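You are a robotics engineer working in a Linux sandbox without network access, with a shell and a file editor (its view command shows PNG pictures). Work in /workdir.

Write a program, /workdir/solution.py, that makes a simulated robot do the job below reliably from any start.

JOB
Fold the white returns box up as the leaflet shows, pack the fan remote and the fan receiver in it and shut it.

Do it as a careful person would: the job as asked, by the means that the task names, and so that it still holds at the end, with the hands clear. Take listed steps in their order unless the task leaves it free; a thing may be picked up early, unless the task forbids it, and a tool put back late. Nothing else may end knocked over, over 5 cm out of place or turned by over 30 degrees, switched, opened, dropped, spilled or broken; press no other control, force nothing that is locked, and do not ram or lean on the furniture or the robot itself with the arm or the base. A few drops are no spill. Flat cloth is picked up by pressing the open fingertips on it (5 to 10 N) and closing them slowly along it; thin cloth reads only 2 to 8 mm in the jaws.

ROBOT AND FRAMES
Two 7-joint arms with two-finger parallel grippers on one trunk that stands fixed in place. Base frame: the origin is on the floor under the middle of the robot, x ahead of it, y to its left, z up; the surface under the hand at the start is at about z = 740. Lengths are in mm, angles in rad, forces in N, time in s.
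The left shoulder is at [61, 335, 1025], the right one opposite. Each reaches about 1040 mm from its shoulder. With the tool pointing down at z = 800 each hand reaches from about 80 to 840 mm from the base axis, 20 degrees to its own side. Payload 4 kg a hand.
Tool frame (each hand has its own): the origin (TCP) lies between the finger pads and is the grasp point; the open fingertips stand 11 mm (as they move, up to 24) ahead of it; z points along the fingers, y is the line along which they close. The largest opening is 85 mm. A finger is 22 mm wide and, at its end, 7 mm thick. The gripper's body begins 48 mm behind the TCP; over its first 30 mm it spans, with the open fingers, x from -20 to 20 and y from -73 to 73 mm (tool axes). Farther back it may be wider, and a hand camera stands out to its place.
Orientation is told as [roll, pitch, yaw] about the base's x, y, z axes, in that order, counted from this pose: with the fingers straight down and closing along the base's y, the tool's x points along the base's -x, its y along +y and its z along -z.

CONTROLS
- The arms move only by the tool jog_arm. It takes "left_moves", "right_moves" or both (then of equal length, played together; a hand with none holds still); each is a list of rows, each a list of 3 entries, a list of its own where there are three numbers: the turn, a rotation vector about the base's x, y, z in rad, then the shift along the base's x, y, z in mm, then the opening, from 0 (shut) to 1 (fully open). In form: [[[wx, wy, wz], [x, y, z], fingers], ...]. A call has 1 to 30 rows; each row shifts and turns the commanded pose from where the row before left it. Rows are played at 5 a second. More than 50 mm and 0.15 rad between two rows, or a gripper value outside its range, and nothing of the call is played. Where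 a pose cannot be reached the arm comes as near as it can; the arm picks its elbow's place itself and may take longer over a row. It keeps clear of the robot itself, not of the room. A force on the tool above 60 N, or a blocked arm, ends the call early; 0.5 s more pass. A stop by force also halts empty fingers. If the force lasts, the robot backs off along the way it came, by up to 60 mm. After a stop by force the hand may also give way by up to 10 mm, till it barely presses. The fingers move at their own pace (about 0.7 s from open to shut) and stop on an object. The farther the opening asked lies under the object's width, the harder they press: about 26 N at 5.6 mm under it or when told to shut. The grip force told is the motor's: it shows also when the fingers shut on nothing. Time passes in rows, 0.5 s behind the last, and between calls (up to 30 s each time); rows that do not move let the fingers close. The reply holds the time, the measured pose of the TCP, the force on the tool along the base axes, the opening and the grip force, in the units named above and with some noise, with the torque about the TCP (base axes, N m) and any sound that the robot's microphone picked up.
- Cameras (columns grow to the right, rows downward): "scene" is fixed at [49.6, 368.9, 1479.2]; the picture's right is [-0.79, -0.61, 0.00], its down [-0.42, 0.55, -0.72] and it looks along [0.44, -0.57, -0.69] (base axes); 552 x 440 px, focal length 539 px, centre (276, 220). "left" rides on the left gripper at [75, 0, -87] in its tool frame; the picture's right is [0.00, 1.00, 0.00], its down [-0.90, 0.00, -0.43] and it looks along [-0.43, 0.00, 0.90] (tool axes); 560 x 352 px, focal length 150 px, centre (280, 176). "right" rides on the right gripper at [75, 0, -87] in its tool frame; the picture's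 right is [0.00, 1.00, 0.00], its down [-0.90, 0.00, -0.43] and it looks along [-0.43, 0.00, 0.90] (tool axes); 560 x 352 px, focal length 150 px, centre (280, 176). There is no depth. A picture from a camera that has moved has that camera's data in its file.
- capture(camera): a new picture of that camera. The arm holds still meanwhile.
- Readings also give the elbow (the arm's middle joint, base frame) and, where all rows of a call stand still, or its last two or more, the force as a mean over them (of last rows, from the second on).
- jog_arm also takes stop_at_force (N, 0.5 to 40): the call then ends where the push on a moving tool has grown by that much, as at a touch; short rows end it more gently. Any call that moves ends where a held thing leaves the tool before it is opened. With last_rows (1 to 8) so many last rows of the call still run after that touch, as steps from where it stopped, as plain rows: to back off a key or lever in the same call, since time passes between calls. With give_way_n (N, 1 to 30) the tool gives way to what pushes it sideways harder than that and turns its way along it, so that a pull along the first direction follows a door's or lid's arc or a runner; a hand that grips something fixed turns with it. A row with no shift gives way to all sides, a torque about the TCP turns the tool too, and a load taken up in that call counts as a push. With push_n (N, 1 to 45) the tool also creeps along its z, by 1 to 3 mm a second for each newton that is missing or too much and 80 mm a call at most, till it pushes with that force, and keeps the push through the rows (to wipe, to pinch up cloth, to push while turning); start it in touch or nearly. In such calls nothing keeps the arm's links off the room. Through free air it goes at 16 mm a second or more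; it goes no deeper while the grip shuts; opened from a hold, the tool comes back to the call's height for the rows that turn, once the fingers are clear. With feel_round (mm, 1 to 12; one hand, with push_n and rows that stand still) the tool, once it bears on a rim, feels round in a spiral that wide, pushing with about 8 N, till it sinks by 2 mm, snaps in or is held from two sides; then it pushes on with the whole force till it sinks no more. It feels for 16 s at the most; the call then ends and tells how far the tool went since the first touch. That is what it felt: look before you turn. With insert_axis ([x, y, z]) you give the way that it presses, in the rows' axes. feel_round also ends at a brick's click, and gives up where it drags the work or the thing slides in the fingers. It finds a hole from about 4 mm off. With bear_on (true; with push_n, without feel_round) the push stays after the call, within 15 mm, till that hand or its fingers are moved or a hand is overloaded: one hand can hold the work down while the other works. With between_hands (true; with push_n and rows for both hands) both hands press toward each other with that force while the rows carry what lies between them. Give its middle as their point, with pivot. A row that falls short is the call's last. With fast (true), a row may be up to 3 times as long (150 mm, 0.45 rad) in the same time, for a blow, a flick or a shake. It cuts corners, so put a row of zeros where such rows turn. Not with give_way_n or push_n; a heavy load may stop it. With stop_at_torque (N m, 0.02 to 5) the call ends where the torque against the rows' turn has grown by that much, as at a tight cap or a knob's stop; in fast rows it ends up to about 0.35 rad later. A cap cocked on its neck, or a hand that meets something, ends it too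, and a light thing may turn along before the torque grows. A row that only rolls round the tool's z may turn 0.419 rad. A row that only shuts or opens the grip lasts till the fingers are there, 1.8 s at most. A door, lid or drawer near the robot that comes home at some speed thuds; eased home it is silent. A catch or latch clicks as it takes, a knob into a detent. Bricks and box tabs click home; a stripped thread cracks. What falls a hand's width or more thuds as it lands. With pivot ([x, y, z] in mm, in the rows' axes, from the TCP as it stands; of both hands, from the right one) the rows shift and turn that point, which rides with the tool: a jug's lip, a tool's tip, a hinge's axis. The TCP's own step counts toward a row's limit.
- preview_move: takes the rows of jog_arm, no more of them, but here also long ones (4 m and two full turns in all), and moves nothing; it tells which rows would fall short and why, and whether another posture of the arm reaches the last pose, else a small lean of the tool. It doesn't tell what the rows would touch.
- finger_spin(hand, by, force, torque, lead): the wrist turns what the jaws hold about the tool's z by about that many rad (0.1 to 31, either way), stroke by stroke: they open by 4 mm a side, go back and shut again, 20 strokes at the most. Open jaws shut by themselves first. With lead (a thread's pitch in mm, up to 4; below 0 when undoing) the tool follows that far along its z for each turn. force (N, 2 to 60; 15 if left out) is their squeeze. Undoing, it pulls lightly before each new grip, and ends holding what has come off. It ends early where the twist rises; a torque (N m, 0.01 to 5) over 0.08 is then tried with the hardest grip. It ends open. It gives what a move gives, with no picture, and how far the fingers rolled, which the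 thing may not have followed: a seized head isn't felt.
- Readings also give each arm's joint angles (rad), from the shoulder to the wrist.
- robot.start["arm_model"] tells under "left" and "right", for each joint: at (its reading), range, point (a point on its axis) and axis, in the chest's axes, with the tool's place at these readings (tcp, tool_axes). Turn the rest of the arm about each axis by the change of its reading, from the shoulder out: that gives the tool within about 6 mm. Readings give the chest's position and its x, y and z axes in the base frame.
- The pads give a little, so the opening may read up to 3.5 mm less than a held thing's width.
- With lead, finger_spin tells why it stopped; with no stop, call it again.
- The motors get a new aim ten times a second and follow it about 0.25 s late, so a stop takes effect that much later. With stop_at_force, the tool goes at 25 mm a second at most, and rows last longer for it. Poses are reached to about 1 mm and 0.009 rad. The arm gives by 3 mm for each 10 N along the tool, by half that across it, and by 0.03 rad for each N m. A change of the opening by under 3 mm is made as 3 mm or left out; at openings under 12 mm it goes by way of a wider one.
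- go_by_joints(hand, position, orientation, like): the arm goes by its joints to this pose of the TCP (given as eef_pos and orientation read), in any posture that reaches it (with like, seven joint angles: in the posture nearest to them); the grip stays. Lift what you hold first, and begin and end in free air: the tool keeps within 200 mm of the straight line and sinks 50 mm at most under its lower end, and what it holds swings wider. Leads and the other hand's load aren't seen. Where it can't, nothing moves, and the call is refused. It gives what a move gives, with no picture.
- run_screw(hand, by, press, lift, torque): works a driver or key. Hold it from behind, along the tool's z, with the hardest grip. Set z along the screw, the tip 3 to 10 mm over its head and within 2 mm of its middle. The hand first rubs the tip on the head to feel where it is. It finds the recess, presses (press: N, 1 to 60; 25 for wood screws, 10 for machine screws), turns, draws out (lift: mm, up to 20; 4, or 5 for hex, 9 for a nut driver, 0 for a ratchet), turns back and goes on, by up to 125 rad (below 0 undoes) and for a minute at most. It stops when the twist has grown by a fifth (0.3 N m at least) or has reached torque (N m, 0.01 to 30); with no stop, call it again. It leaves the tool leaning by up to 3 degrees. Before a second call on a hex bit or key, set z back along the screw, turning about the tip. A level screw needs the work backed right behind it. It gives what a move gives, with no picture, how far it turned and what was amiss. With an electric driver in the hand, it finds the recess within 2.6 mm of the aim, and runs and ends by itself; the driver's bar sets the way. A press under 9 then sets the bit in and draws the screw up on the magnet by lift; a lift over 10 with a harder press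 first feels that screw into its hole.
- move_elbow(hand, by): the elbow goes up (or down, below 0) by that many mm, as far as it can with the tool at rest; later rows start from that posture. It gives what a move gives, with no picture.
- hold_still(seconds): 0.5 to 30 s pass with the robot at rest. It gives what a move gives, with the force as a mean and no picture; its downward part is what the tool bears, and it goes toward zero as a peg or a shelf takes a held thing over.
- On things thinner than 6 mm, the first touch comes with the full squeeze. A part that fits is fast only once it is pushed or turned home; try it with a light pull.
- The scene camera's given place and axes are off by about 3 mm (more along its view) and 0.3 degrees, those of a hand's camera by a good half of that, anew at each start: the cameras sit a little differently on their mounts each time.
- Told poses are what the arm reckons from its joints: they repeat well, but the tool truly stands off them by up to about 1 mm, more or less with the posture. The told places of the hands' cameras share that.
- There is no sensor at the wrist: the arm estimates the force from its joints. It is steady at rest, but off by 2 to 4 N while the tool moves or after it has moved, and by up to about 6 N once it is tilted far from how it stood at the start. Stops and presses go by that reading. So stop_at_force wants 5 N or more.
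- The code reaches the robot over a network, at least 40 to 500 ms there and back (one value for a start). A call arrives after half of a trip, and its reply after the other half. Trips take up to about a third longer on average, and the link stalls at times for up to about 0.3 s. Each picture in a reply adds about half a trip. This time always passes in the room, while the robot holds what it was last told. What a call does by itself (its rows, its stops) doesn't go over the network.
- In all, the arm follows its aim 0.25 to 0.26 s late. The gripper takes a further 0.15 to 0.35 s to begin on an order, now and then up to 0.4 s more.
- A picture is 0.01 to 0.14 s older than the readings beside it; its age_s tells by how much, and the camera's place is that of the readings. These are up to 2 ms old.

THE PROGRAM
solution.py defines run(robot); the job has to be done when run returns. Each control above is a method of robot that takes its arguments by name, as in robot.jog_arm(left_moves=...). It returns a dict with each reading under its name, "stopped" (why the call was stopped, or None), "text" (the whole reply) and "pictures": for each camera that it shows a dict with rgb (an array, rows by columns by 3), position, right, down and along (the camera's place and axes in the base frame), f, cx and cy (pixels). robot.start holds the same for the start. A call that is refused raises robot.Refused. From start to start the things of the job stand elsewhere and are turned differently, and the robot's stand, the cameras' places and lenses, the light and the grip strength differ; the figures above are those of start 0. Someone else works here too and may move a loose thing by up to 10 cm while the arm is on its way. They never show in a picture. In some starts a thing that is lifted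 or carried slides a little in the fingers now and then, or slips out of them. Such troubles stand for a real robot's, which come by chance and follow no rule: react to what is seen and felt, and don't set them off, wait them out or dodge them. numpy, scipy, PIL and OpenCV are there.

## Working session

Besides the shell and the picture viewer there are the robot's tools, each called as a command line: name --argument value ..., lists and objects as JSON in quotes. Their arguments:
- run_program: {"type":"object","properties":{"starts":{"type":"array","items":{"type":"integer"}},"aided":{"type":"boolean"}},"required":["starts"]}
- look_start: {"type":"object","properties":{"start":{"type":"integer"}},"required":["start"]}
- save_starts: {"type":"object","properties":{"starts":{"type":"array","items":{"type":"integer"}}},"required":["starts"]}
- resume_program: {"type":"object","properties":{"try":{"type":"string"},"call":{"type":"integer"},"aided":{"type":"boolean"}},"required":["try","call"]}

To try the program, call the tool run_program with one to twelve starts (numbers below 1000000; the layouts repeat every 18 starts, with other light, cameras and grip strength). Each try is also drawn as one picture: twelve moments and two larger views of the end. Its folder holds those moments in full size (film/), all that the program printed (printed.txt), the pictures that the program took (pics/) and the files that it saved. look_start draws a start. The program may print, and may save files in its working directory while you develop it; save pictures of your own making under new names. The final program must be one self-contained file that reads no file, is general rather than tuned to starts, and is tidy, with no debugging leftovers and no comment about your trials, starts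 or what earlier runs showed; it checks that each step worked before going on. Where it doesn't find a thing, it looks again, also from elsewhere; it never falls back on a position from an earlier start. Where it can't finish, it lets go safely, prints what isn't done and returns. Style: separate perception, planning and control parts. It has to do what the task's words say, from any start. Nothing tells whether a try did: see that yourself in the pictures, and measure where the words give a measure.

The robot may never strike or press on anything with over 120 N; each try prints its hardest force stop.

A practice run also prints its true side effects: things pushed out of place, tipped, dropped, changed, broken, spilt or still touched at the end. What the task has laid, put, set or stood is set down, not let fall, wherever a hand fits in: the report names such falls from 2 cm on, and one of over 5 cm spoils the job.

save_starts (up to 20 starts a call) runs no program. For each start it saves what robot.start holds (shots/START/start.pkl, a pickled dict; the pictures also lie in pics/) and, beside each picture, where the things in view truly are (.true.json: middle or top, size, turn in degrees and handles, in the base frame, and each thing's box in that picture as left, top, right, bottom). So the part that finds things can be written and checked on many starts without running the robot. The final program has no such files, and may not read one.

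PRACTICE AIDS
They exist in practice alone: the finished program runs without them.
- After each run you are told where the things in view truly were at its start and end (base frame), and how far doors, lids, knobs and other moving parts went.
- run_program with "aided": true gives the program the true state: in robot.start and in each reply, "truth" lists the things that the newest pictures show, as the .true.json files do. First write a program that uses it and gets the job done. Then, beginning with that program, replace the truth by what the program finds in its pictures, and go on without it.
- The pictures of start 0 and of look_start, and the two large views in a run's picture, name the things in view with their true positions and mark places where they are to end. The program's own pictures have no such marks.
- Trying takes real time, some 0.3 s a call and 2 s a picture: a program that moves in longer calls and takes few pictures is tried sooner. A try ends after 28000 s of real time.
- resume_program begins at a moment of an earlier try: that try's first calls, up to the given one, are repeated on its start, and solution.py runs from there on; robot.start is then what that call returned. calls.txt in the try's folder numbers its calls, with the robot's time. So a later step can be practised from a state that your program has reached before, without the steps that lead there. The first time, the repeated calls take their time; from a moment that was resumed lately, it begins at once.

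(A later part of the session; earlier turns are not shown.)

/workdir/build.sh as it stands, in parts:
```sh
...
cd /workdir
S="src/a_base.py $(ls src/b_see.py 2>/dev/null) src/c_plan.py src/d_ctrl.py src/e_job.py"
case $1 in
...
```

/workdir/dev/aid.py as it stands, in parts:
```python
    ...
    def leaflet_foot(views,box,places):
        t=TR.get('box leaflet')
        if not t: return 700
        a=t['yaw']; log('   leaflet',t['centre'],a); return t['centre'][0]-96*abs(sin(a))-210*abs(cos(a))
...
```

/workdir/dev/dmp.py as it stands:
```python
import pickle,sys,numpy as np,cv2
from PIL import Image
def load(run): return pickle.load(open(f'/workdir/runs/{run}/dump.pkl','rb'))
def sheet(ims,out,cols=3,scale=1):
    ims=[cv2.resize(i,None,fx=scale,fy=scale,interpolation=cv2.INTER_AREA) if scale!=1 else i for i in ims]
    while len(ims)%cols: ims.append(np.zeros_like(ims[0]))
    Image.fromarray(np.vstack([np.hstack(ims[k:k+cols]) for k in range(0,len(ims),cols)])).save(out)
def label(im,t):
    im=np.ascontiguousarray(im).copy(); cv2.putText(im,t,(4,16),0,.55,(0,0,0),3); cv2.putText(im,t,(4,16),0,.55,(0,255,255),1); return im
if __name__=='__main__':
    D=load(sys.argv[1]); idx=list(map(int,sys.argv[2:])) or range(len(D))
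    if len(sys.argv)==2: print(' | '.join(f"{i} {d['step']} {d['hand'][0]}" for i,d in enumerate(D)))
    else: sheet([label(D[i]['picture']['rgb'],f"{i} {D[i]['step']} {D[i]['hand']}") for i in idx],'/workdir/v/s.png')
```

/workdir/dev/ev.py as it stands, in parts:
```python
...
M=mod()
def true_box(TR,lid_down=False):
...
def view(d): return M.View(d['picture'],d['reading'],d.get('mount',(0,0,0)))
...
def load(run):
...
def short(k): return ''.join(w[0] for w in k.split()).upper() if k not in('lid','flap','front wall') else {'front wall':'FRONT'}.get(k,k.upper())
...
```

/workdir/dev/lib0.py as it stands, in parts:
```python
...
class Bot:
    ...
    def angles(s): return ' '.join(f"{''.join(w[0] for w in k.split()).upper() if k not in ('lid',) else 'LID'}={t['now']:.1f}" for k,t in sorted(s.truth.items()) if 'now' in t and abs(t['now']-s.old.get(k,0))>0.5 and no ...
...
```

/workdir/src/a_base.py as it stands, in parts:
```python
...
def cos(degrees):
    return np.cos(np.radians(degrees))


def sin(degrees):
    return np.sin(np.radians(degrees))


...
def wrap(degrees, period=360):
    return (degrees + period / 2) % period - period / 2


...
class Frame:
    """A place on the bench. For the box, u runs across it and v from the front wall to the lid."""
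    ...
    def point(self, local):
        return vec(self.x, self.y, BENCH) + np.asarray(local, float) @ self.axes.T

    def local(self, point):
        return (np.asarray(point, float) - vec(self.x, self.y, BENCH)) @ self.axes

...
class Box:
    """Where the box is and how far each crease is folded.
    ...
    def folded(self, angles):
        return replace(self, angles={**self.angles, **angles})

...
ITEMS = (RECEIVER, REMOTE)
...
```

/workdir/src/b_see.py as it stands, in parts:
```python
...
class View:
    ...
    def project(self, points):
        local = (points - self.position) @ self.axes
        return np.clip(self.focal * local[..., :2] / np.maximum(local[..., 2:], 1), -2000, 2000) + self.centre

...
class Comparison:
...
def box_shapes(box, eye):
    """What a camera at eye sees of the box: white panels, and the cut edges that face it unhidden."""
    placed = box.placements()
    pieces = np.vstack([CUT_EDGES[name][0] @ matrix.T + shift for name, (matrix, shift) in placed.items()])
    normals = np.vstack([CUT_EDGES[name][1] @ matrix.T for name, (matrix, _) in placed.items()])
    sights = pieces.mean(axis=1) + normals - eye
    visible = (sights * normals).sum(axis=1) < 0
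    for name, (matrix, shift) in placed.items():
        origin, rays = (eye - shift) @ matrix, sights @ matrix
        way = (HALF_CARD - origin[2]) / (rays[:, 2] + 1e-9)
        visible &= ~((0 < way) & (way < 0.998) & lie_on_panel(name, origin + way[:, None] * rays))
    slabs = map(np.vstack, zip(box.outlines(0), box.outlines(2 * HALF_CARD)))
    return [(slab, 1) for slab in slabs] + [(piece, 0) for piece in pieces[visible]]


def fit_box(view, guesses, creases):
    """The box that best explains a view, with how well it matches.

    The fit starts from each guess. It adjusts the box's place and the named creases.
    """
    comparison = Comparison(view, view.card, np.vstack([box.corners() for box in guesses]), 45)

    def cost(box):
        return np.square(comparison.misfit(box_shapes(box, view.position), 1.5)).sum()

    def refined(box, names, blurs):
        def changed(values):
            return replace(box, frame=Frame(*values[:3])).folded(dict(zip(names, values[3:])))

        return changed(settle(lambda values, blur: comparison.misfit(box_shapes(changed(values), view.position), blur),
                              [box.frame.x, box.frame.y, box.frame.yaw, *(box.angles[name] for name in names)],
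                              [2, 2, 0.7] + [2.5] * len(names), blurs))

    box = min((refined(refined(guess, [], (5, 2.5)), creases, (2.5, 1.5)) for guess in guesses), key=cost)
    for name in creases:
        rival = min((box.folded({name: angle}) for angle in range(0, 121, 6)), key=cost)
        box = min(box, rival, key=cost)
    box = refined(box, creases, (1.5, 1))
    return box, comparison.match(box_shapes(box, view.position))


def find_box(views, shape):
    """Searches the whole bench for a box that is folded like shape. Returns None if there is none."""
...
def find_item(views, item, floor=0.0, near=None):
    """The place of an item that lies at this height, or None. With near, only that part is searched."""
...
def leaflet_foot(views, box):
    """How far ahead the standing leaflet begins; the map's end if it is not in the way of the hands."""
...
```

View /workdir/v/s.png

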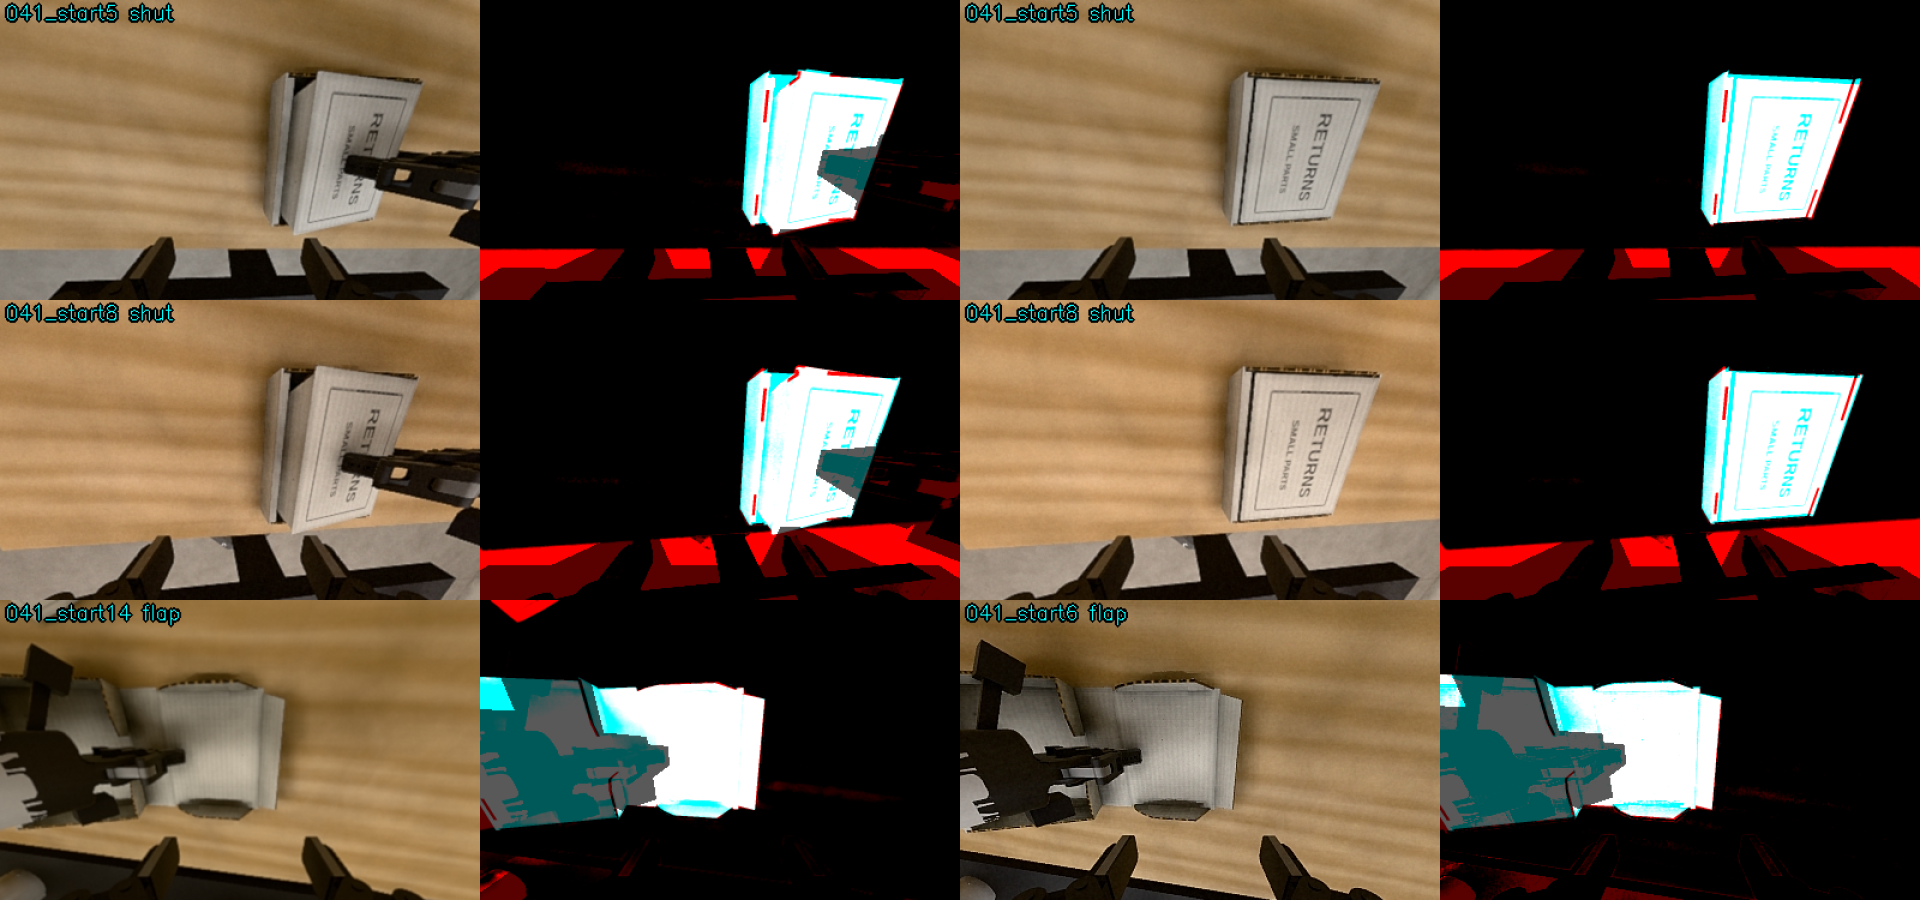

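```bash
cd /workdir; python3 - <<'EOF'
p='src/b_see.py'; s=open(p).read()
s=s.replace("sights = pieces.mean(axis=1) + normals - eye","sights = pieces.mean(axis=1) - eye").replace("(way < 0.998)","(way < 0.9999)")
s=s.replace('''    box = min((refined(refined(guess, [], (5, 2.5)), creases, (2.5, 1.5)) for guess in guesses), key=cost)
''','''    starts = [*guesses, *(refined(guess, [], (5, 2.5)) for guess in guesses)]
    box = min((refined(start, creases, (2.5, 1.5)) for start in starts), key=cost)
''')
open(p,'w').write(s)
EOF
cd dev; export OMP_NUM_THREADS=1 OPENBLAS_NUM_THREADS=1; python3 v7.py 7 041_start{5,8,17,14,3,6} 039_start{4,9}
cat > v9.py <<'EOF'
from ev import *
for run in '041_start5 041_start8 041_start17 041_start14 041_start6'.split():
    d=load(run)[-1]; v=view(d); tb=true_box(d['truth'])
    g=M.Box(M.Frame(*d['box'][0]),d['guess'][1]).folded({'wall top':85,'inner wall':94})
    gs=[g,g.folded({'lid':78}),g.folded({'back wall':45,'lid':45,'flap':55})]
    for free in(['back wall','lid','flap'],['lid'],['back wall','lid']):
        b,m=M.fit_box(v,gs,free); print(run,tb.frame.local(b.frame.point((0,0,0))).round(1),f'{m:.2f}',' '.join(f'{short(k)}={b.angles[k]:.0f}/{tb.angles[k]:.0f}' for k in free))
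EOF
python3 v9.py
```

```text
041_start5 21 front_wall  l [19.78  0.93 -0.99 -0.4   0.65  0.6 ] FRONT=48/46 IW=39/56
041_start8 24 front_wall  l [11.34 -1.39 -1.03  0.3   0.67  0.56] FRONT=6/0 IW=-2/26
041_start8 40 pack fan remote l [14.24 -3.89  1.23  3.36  0.14  0.54] 
041_start17 26 front_wall  l [10.28 -0.02 -0.31 -0.04  0.67  0.67] FRONT=5/0 IW=11/25
041_start14 23 front_wall  l [ 6.02 -0.27 -1.33  0.1   0.59  0.67] FRONT=43/0 IW=48/27
041_start6 21 front_wall  l [ 3.18 -0.82 -0.68 -0.32  0.71  0.68] FRONT=44/46 IW=46/57
041_start6 30 flap  r [13.67 11.58 -6.7   2.83  0.47  0.68] FLAP=38/53
039_start4 23 inner_wall  l [10.92 -0.73 -7.38 -0.24  0.28  0.59] 
039_start4 25 inner_wall  l [12.49 -0.79  4.25 -0.06  0.31  0.75] 
039_start9 23 inner_wall  l [ 1.063e+01 -9.600e-01  4.750e+00 -1.000e-02  4.900e-01  6.500e-01] 
227 0.7372440781629953
041_start5 [3.5 3.7 0. ] 0.61 BW=89/88 LID=89/92 FLAP=142/87
041_start5 [3.5 3.  0. ] 0.61 LID=98/92
041_start5 [3.5 3.8 0. ] 0.61 BW=89/88 LID=88/92
041_start8 [1.2 1.2 0. ] 0.56 BW=91/88 LID=90/92 FLAP=130/88
041_start8 [ 1.1 -0.8  0. ] 0.53 LID=99/92
041_start8 [1.3 1.3 0. ] 0.56 BW=91/88 LID=86/92
041_start17 [2.1 2.1 0. ] 0.62 BW=91/88 LID=89/92 FLAP=88/88
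041_start17 [2.  0.6 0. ] 0.60 LID=98/92
041_start17 [2.1 2.1 0. ] 0.62 BW=91/88 LID=89/92
041_start14 [2.4 1.9 0. ] 0.57 BW=91/88 LID=86/92 FLAP=143/88
041_start14 [2.  0.5 0. ] 0.56 LID=98/92
041_start14 [2.4 2.2 0. ] 0.57 BW=91/88 LID=97/92
041_start6 [1.6 3.1 0. ] 0.66 BW=89/88 LID=91/92 FLAP=170/88
041_start6 [1.4 2.2 0. ] 0.65 LID=98/92
041_start6 [1.5 2.9 0. ] 0.66 BW=89/88 LID=93/92
```

```bash
cd /workdir/dev; cat > v10.py <<'EOF'
from ev import *
import types
_search=M.search; LAST=[0]
def search(*a,**k):
    r=_search(*a,**k); LAST[0]=r[0]; return r
M.search=search
def tr(d,item):
    t=d['truth'].get(item.name); return t and (M.Frame(t['centre'][0],t['centre'][1],t['yaw']+90),t['centre'][2]-740-item.height/2)
for run in sys.argv[1:]:
    D=load(run); vs=[view(D[0]),view(D[1])]
    t=time.process_time(); b=M.find_box(vs,M.Box(M.ROOM)); sc=LAST[0]; tb=true_box(D[1]['truth']); t=time.process_time()-t
    L=D[1]['truth'].get('box leaflet'); a=L['yaw']
    print(run,f'box {sc:.2f} t{t:.1f}',b and (tb.frame.local(b.frame.point((0,0,0))).round(1),round(M.wrap(b.frame.yaw-tb.frame.yaw),1)),'foot',M.leaflet_foot(vs,tb),round(L['centre'][0]-96*abs(M.sin(a))-210*abs(M.cos(a))))
    def rep(views,d,item,tag):
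        T,z=tr(d,item); t=time.process_time(); p=M.find_item(views,item,max(0,round(z)) if z>1.5 else 0); t=time.process_time()-t
        print(f'   {tag:22s} {item.name:13s} sc{LAST[0]:.2f} z{z:.0f} t{t:.1f}',p and (T.local(p.point((0,0,0)))[:2].round(1),round(M.wrap(p.yaw-T.yaw,180),1)))
    for item in M.ITEMS: rep(vs,D[1],item,'survey')
    for i,d in enumerate(D[2:],2):
        if 'guess' not in d:
            for item in M.ITEMS:
                if item.name in d['step'] or d['step'].startswith('lay'): rep([view(d)],d,item,f"{i} {d['step']}")
EOF
python3 v10.py 041_start{5,8,17,14,3,6} 039_start{4,9}
```

```text
Traceback (most recent call last):
  File "/workdir/dev/v10.py", line 12, in <module>
    L=D[1]['truth'].get('box leaflet'); a=L['yaw']
                                          ~^^^^^^^
TypeError: 'NoneType' object is not subscriptable
```

```bash
cd /workdir/dev; sed -i "s#L=D\[1\]\['truth'\].get('box leaflet'); a=L\['yaw'\]#L=D[-1]['truth'].get('box leaflet') or {'centre':[0],'yaw':0}; a=L['yaw']#" v10.py; python3 v10.py 041_start{5,8,17,14,3,6} 039_start{4,9}
```

```text
041_start5 box 0.59 t0.6 (array([2. , 1.1, 0. ]), np.float64(0.2)) foot 920 701
   survey                 fan receiver  sc0.59 z0 t0.3 (array([-1.4, -2.3]), np.float64(-0.7))
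   survey                 fan remote    sc0.38 z-0 t0.3 (array([ 3.6, -1.7]), np.float64(0.4))
   2 lay_ready            fan receiver  sc0.71 z0 t0.3 (array([-0.7, -1.1]), np.float64(-0.5))
   2 lay_ready            fan remote    sc0.21 z-0 t0.3 (array([ 68.3, 136.4]), np.float64(8.2))
   3 lay_ready            fan receiver  sc0.73 z0 t0.2 (array([-1.1, -1.3]), np.float64(-0.1))
   3 lay_ready            fan remote    sc0.21 z-0 t0.3 (array([-36.7,  71.8]), np.float64(1.5))
   4 lay_ready            fan receiver  sc0.21 z0 t0.2 None
   4 lay_ready            fan remote    sc0.40 z-0 t0.3 (array([ 4.2, -1.8]), np.float64(-0.3))
   5 lay_ready            fan receiver  sc0.21 z0 t0.2 None
   5 lay_ready            fan remote    sc0.46 z-0 t0.3 (array([2.9, 1.4]), np.float64(-0.3))
   32 pack fan receiver   fan receiver  sc0.76 z0 t0.2 (array([-1.2, -1. ]), np.float64(-0.1))
   34 pack fan receiver   fan receiver  sc0.84 z3 t0.2 (array([2.6, 2.6]), np.float64(-1.8))
   35 pack fan remote     fan remote    sc0.45 z-0 t0.3 (array([3. , 1.5]), np.float64(-0.2))
   37 pack fan remote     fan remote    sc0.44 z2 t0.3 (array([-3.9,  8.9]), np.float64(1.5))
041_start8 box 0.64 t0.5 (array([1.6, 0.8, 0. ]), np.float64(-0.0)) foot 920 -210
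   survey                 fan receiver  sc0.68 z0 t0.3 (array([1.3, 0.3]), np.float64(-0.3))
   survey                 fan remote    sc0.26 z-0 t0.3 (array([ 7.6, -0.5]), np.float64(-3.0))
   2 lay_ready            fan receiver  sc0.68 z0 t0.2 (array([0.7, 0.1]), np.float64(-0.1))
   2 lay_ready            fan remote    sc0.22 z-0 t0.3 (array([-380.9,  205.5]), np.float64(-56.5))
   3 lay_ready            fan receiver  sc0.75 z0 t0.2 (array([0.1, 0.2]), np.float64(-0.1))
   3 lay_ready            fan remote    sc0.22 z-0 t0.3 (array([-349.1,   -3.7]), np.float64(77.1))
   6 lay_ready            fan receiver  sc0.21 z0 t0.2 None
   6 lay_ready            fan remote    sc0.43 z-0 t0.3 (array([-1.4, -0.9]), np.float64(1.8))
   7 lay_ready            fan receiver  sc0.30 z0 t0.2 (array([-1.5, -0.7]), np.float64(0.6))
   7 lay_ready            fan remote    sc0.42 z-0 t0.3 (array([-1.4,  0.1]), np.float64(0.6))
   36 pack fan receiver   fan receiver  sc0.73 z0 t0.2 (array([0.1, 0.1]), np.float64(-0.2))
   38 pack fan receiver   fan receiver  sc0.86 z3 t0.2 (array([ 5. , -1.2]), np.float64(-5.7))
   39 pack fan remote     fan remote    sc0.41 z-0 t0.3 (array([-1.7, -0. ]), np.float64(0.5))
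   41 pack fan remote     fan remote    sc0.47 z2 t0.3 (array([ 7. , -7.8]), np.float64(1.4))
041_start17 box 0.55 t0.7 (array([-0.8,  0.8,  0. ]), np.float64(0.1)) foot 920 -210
   survey                 fan receiver  sc0.56 z0 t0.2 (array([0.6, 0.2]), np.float64(-0.6))
   survey                 fan remote    sc0.40 z-0 t0.3 (array([-0.6, -0.9]), np.float64(0.1))
   2 lay_ready            fan receiver  sc0.66 z0 t0.2 (array([ 0.2, -0.9]), np.float64(-0.2))
   2 lay_ready            fan remote    sc0.41 z-0 t0.3 (array([2.7, 3.5]), np.float64(0.9))
   3 lay_ready            fan receiver  sc0.72 z0 t0.2 (array([-1.5, -1.2]), np.float64(0.3))
   3 lay_ready            fan remote    sc0.37 z-0 t0.3 (array([  2.3, -10.4]), np.float64(0.2))
   4 lay_ready            fan receiver  sc0.51 z0 t0.2 (array([-0.6, -0.7]), np.float64(0.0))
   4 lay_ready            fan remote    sc0.41 z-0 t0.3 (array([ 0.4, -2.7]), np.float64(0.5))
   5 lay_ready            fan receiver  sc0.23 z0 t0.2 (array([-0.5, -0.9]), np.float64(0.3))
   5 lay_ready            fan remote    sc0.44 z-0 t0.3 (array([2.5, 1. ]), np.float64(0.4))
   38 pack fan receiver   fan receiver  sc0.74 z0 t0.2 (array([-0.5, -1.3]), np.float64(0.4))
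   40 pack fan receiver   fan receiver  sc0.79 z3 t0.2 (array([3. , 3.9]), np.float64(-1.5))
   41 pack fan remote     fan remote    sc0.43 z-0 t0.3 (array([2.4, 0.7]), np.float64(0.3))
   43 pack fan remote     fan remote    sc0.41 z2 t0.3 (array([6.7, 8.8]), np.float64(2.5))
041_start14 box 0.61 t0.5 (array([-1.3,  0.5,  0. ]), np.float64(0.2)) foot 575 570
   survey                 fan receiver  sc0.45 z0 t0.2 (array([-0.5, -0.8]), np.float64(-0.1))
   survey                 fan remote    sc0.34 z-0 t0.3 (array([3.3, 0.7]), np.float64(-0.1))
   2 lay_ready            fan receiver  sc0.69 z0 t0.2 (array([-0.6, -0.5]), np.float64(0.0))
   2 lay_ready            fan remote    sc0.42 z-0 t0.3 (array([ 3.2, -3.8]), np.float64(0.5))
   3 lay_ready            fan receiver  sc0.68 z0 t0.2 (array([ 0.2, -0.1]), np.float64(0.1))
   3 lay_ready            fan remote    sc0.37 z-0 t0.3 (array([ 3.3, -4. ]), np.float64(0.5))
   4 lay_ready            fan receiver  sc0.67 z0 t0.2 (array([ 0.2, -0.8]), np.float64(-0.3))
   4 lay_ready            fan remote    sc0.31 z-0 t0.3 (array([ 2.8, -3.7]), np.float64(1.4))
   5 lay_ready            fan receiver  sc0.66 z0 t0.2 (array([-0.1, -1. ]), np.float64(-0.2))
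   5 lay_ready            fan remote    sc0.33 z-0 t0.3 (array([2.2, 0.1]), np.float64(-0.1))
   6 lay_ready            fan receiver  sc0.42 z0 t0.2 (array([ 0.1, -0.6]), np.float64(1.4))
   6 lay_ready            fan remote    sc0.37 z-0 t0.3 (array([ 2.1, -1.1]), np.float64(-0.3))
   35 pack fan receiver   fan receiver  sc0.72 z0 t0.2 (array([ 0.5, -0.8]), np.float64(-0.3))
   37 pack fan receiver   fan receiver  sc0.84 z3 t0.2 (array([-2.7, -5.5]), np.float64(-1.3))
   38 pack fan remote     fan remote    sc0.39 z-0 t0.3 (array([ 2. , -0.6]), np.float64(0.0))
   40 pack fan remote     fan remote    sc0.46 z2 t0.3 (array([4. , 0.4]), np.float64(-7.8))
041_start3 box 0.74 t0.6 (array([-2.5, -1.6,  0. ]), np.float64(0.3)) foot 610 610
   survey                 fan receiver  sc0.66 z0 t0.2 (array([0.3, 2.3]), np.float64(-0.1))
   survey                 fan remote    sc0.47 z-0 t0.3 (array([2.1, 1.1]), np.float64(-3.9))
   2 lay_ready            fan receiver  sc0.70 z0 t0.2 (array([0.2, 1.1]), np.float64(0.0))
   2 lay_ready            fan remote    sc0.33 z-0 t0.3 (array([ 7.7, -3. ]), np.float64(-0.5))
   3 lay_ready            fan receiver  sc0.74 z0 t0.2 (array([0.2, 0.6]), np.float64(-0.2))
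   3 lay_ready            fan remote    sc0.36 z-0 t0.3 (array([ 7.8, -2.2]), np.float64(-0.6))
   4 lay_ready            fan receiver  sc0.21 z0 t0.2 None
   4 lay_ready            fan remote    sc0.41 z-0 t0.3 (array([2.5, 1. ]), np.float64(-0.0))
   5 lay_ready            fan receiver  sc0.22 z0 t0.2 (array([-0.1,  1.2]), np.float64(-0.2))
   5 lay_ready            fan remote    sc0.42 z-0 t0.3 (array([2.3, 0.4]), np.float64(-0.6))
   33 pack fan receiver   fan receiver  sc0.74 z0 t0.2 (array([0.1, 0.6]), np.float64(-0.3))
   35 pack fan receiver   fan receiver  sc0.82 z3 t0.2 (array([-3.1, -4.2]), np.float64(-1.7))
   36 pack fan remote     fan remote    sc0.43 z-0 t0.3 (array([2.1, 0.2]), np.float64(-0.5))
   37 pack fan remote     fan remote    sc0.54 z-0 t0.3 (array([ 3. , -2.5]), np.float64(-0.2))
   38 pack fan remote     fan remote    sc0.43 z-0 t0.3 (array([2.1, 0.6]), np.float64(0.2))
   39 pack fan remote     fan remote    sc0.41 z-0 t0.3 (array([1.9, 0.5]), np.float64(0.1))
   40 pack fan remote     fan remote    sc0.44 z20 t0.3 (array([-0.9, -0.7]), np.float64(-3.1))
   42 pack fan remote     fan remote    sc0.33 z20 t0.3 (array([-24.3, -22.4]), np.float64(4.1))
041_start6 box 0.63 t0.6 (array([2. , 0.2, 0. ]), np.float64(-0.2)) foot 630 624
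   survey                 fan receiver  sc0.52 z0 t0.2 (array([-0.6, -0.4]), np.float64(0.4))
   survey                 fan remote    sc0.27 z-0 t0.3 (array([5.9, 4.9]), np.float64(1.7))
   2 lay_ready            fan receiver  sc0.74 z0 t0.2 (array([-0.8, -0.9]), np.float64(-0.5))
   2 lay_ready            fan remote    sc0.43 z-0 t0.3 (array([ 1.7, -2.2]), np.float64(-1.0))
   3 lay_ready            fan receiver  sc0.78 z0 t0.2 (array([ 0.5, -0.4]), np.float64(-0.0))
   3 lay_ready            fan remote    sc0.36 z-0 t0.3 (array([ 6.1, -3.1]), np.float64(-0.5))
   4 lay_ready            fan receiver  sc0.36 z0 t0.2 (array([-18.7,  13.3]), np.float64(-87.9))
   4 lay_ready            fan remote    sc0.43 z-0 t0.3 (array([1.3, 1.1]), np.float64(-0.2))
   5 lay_ready            fan receiver  sc0.46 z0 t0.2 (array([-0.8,  0.1]), np.float64(0.0))
   5 lay_ready            fan remote    sc0.43 z-0 t0.3 (array([1.4, 0.8]), np.float64(0.7))
   32 pack fan receiver   fan receiver  sc0.78 z0 t0.2 (array([ 0.7, -0.7]), np.float64(0.0))
   34 pack fan receiver   fan receiver  sc0.81 z3 t0.2 (array([ 4., -2.]), np.float64(0.2))
   35 pack fan remote     fan remote    sc0.41 z-0 t0.3 (array([1.1, 0.7]), np.float64(0.3))
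   37 pack fan remote     fan remote    sc0.41 z2 t0.3 (array([-5.6,  9.1]), np.float64(1.6))
039_start4 box 0.68 t0.6 (array([0.5, 1.3, 0. ]), np.float64(0.1)) foot 595 569
   survey                 fan receiver  sc0.63 z0 t0.3 (array([-0.3,  0.9]), np.float64(-0.9))
   survey                 fan remote    sc0.39 z-0 t0.3 (array([-4. , -6.3]), np.float64(-1.2))
   2 lay_ready            fan receiver  sc0.74 z0 t0.2 (array([-0.5,  0.2]), np.float64(-0.2))
   2 lay_ready            fan remote    sc0.28 z-0 t0.3 (array([-5.9, -1.8]), np.float64(7.5))
   3 lay_ready            fan receiver  sc0.73 z0 t0.2 (array([-0.3,  1.1]), np.float64(0.4))
   3 lay_ready            fan remote    sc0.28 z-0 t0.3 (array([-3.8,  7.1]), np.float64(-0.6))
   4 lay_ready            fan receiver  sc0.38 z0 t0.2 (array([-21.7,   8.9]), np.float64(88.8))
   4 lay_ready            fan remote    sc0.35 z-0 t0.3 (array([-2.1, -0.6]), np.float64(-0.5))
   5 lay_ready            fan receiver  sc0.23 z0 t0.2 (array([0. , 0.9]), np.float64(0.8))
   5 lay_ready            fan remote    sc0.41 z-0 t0.3 (array([-1.3,  0.5]), np.float64(0.3))
039_start9 box 0.62 t0.6 (array([-0.9,  0.7,  0. ]), np.float64(0.4)) foot 635 632
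   survey                 fan receiver  sc0.48 z0 t0.3 (array([ 0.4, -0.1]), np.float64(0.5))
   survey                 fan remote    sc0.37 z-0 t0.3 (array([-3.6,  5.9]), np.float64(4.0))
   2 lay_ready            fan receiver  sc0.63 z0 t0.3 (array([ 0.3, -0.1]), np.float64(0.3))
   2 lay_ready            fan remote    sc0.41 z-0 t0.3 (array([-2.3,  5.5]), np.float64(-2.3))
   3 lay_ready            fan receiver  sc0.66 z0 t0.2 (array([-0.2, -0.8]), np.float64(-0.3))
   3 lay_ready            fan remote    sc0.34 z-0 t0.3 (array([2.5, 3.6]), np.float64(-4.8))
   4 lay_ready            fan receiver  sc0.48 z0 t0.3 (array([1.5, 1.3]), np.float64(-1.3))
   4 lay_ready            fan remote    sc0.36 z-0 t0.3 (array([-2.7, -0. ]), np.float64(0.8))
   5 lay_ready            fan receiver  sc0.42 z0 t0.2 (array([ 2.7, -0.9]), np.float64(-0.5))
   5 lay_ready            fan remote    sc0.37 z-0 t0.3 (array([-2.5,  0.9]), np.float64(0.3))
```

```bash
cd /workdir/dev; cat > v11.py <<'EOF'
from ev import *
ims=[]
for run,i,it in (('041_start5',0,1),('041_start5',35,1),('041_start5',37,1),('041_start8',0,1),('041_start8',39,1),('041_start8',41,1),('041_start17',41,1),('041_start14',38,1),('041_start14',40,1),('041_start3',2,1),('041_start3',40,1),('041_start3',42,1),('039_start4',2,1),('041_start6',0,1),('041_start6',35,1)):
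    d=load(run)[i]; v=view(d); item=M.ITEMS[it]; t=d['truth'][item.name]; c=v.project(np.array(t['centre'],float)).astype(int)
    def crop(im): return cv2.resize(cv2.getRectSubPix(im,(110,110),tuple(map(float,c))),None,fx=2.7,fy=2.7,interpolation=cv2.INTER_CUBIC)
    ims+=[label(crop(d['picture']['rgb']),f'{run[4:]} {i}'),crop(np.uint8(np.dstack([v.black,v.not_wood,v.blue])*255))]
sheet(ims,'/workdir/v/s.png',6)
EOF
python3 v11.py
```

```text
(no output)
```

View /workdir/v/s.png

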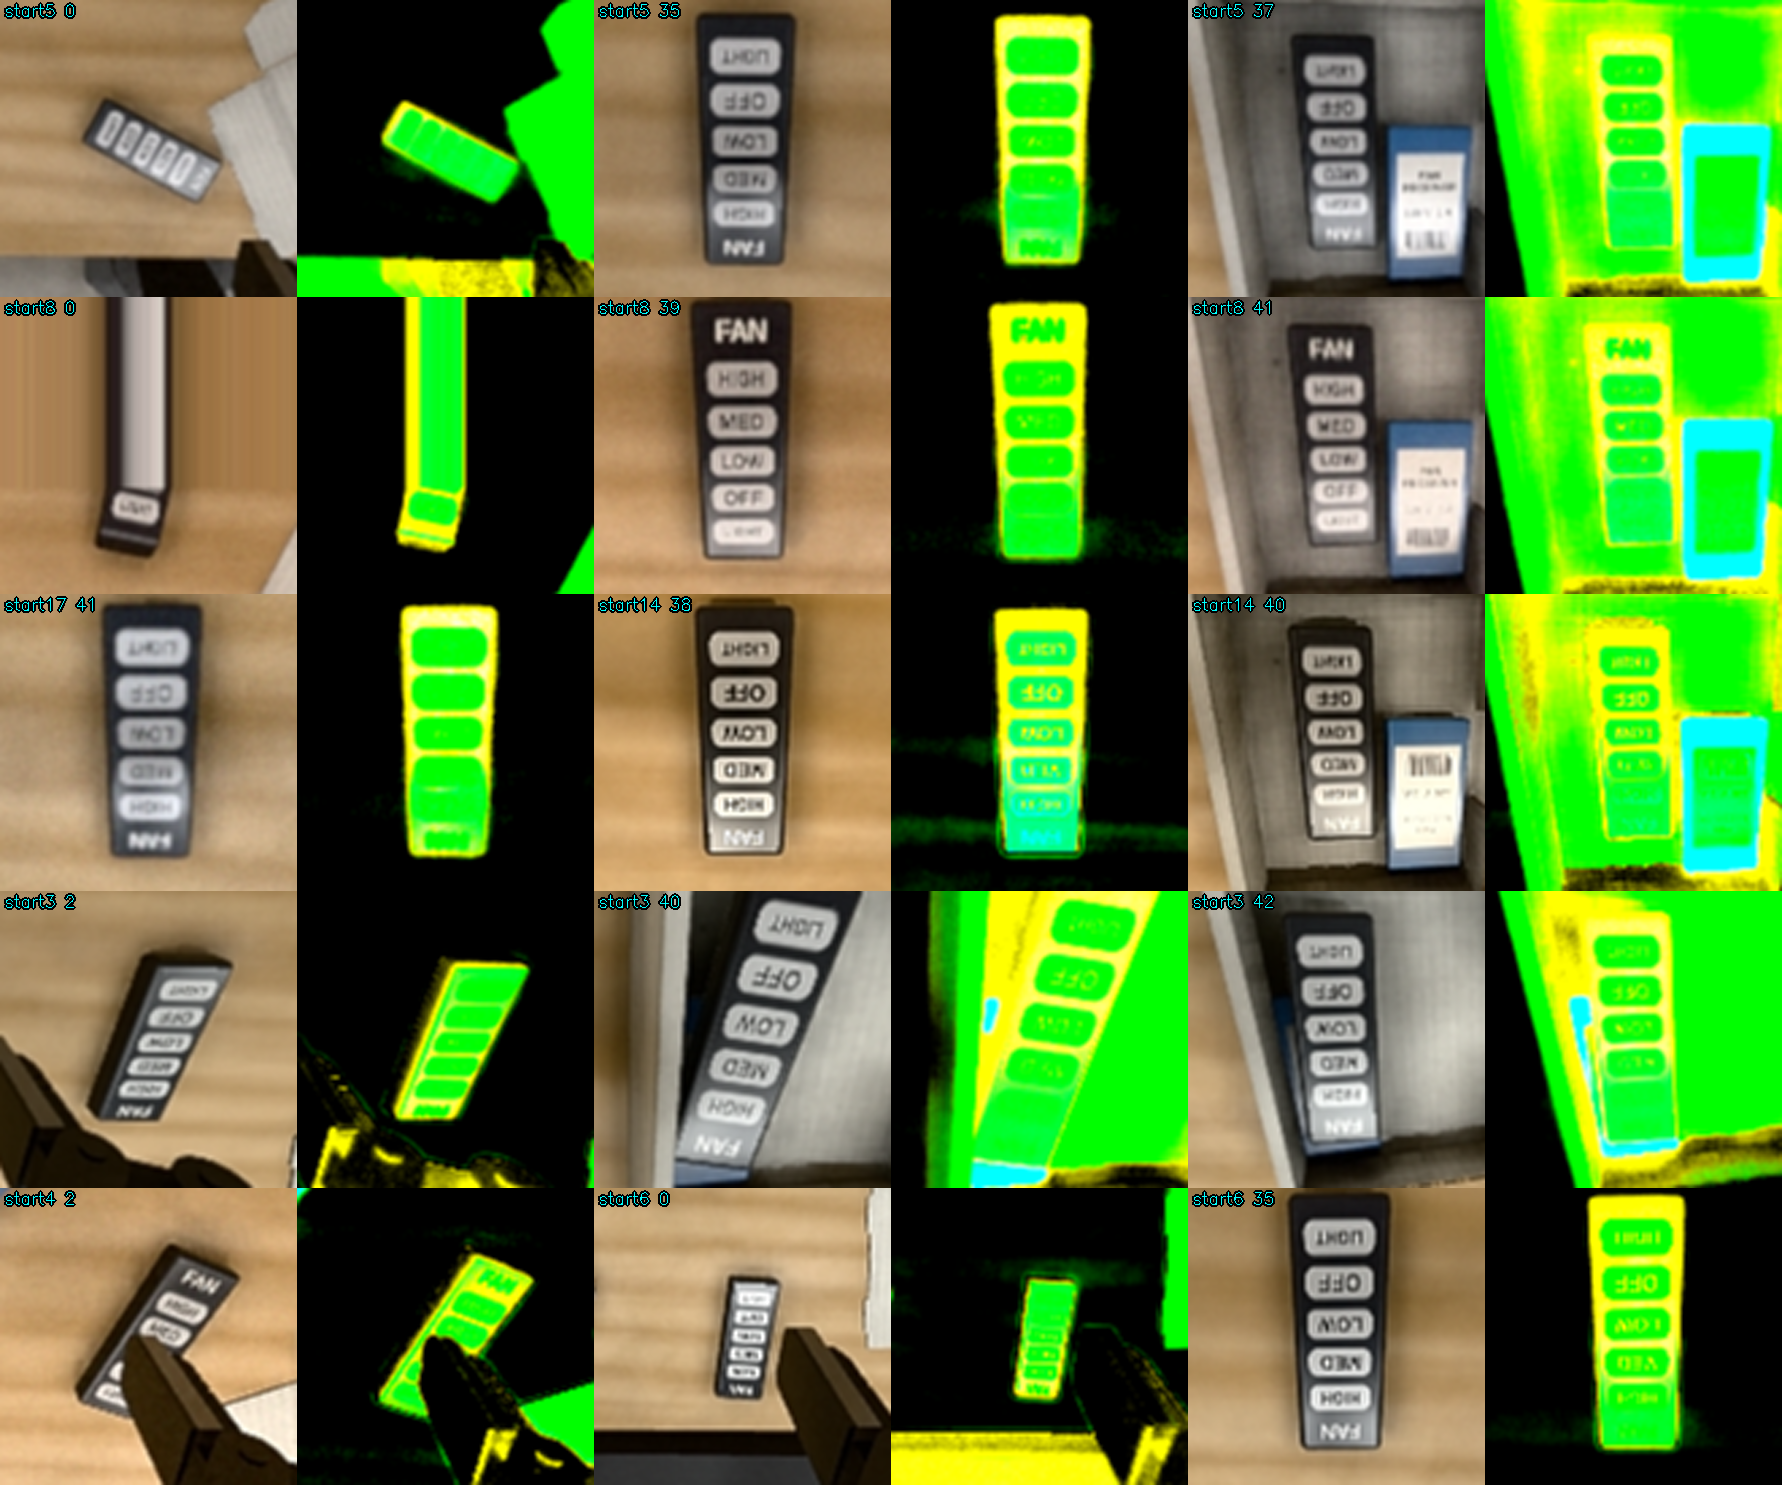

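```bash
cd /workdir/dev; cat > v12.py <<'EOF'
from ev import *
ims=[]
for it,sel in((1,(('041_start5',35),('041_start8',39),('041_start17',41),('041_start14',38),('041_start6',35),('041_start3',36))),(0,(('041_start5',32),('041_start8',36),('041_start17',38),('041_start14',35),('041_start6',32),('041_start3',33)))):
  for run,i in sel:
    d=load(run)[i]; v=view(d); item=M.ITEMS[it]; t=d['truth'][item.name]; F=M.Frame(*t['centre'][:2],t['yaw']+90)
    a,b=np.meshgrid(np.arange(-75,75,.25),np.arange(-35,35,.25),indexing='ij')
    px=np.float32(v.project(F.point(np.dstack([a,b,0*a+item.height]))))
    im=cv2.remap(d['picture']['rgb'],px,None,cv2.INTER_CUBIC)
    for k in range(-70,71,10): cv2.line(im,(0,(k+75)*4),(14 if k else 40,(k+75)*4),(255,0,0))
    for k in range(-30,31,10): cv2.line(im,((k+35)*4,0),((k+35)*4,14),(255,0,0))
    ims.append(im)
  print(t)
sheet(ims,'/workdir/v/s.png',6)
EOF
python3 v12.py
```

```text
{'name': 'fan remote', 'centre': [425.0, 280.0, 748.0], 'size': [45.0, 120.0, 17.0], 'yaw': 90.0, 'tilt': 0, 'foot_top_z': [740.0, 757.0], 't': 192}
{'name': 'fan receiver', 'centre': [586.0, 280.0, 749.0], 'size': [50.0, 95.0, 18.0], 'yaw': 90.0, 'tilt': 0, 'foot_top_z': [740.0, 758.0], 't': 179}
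```

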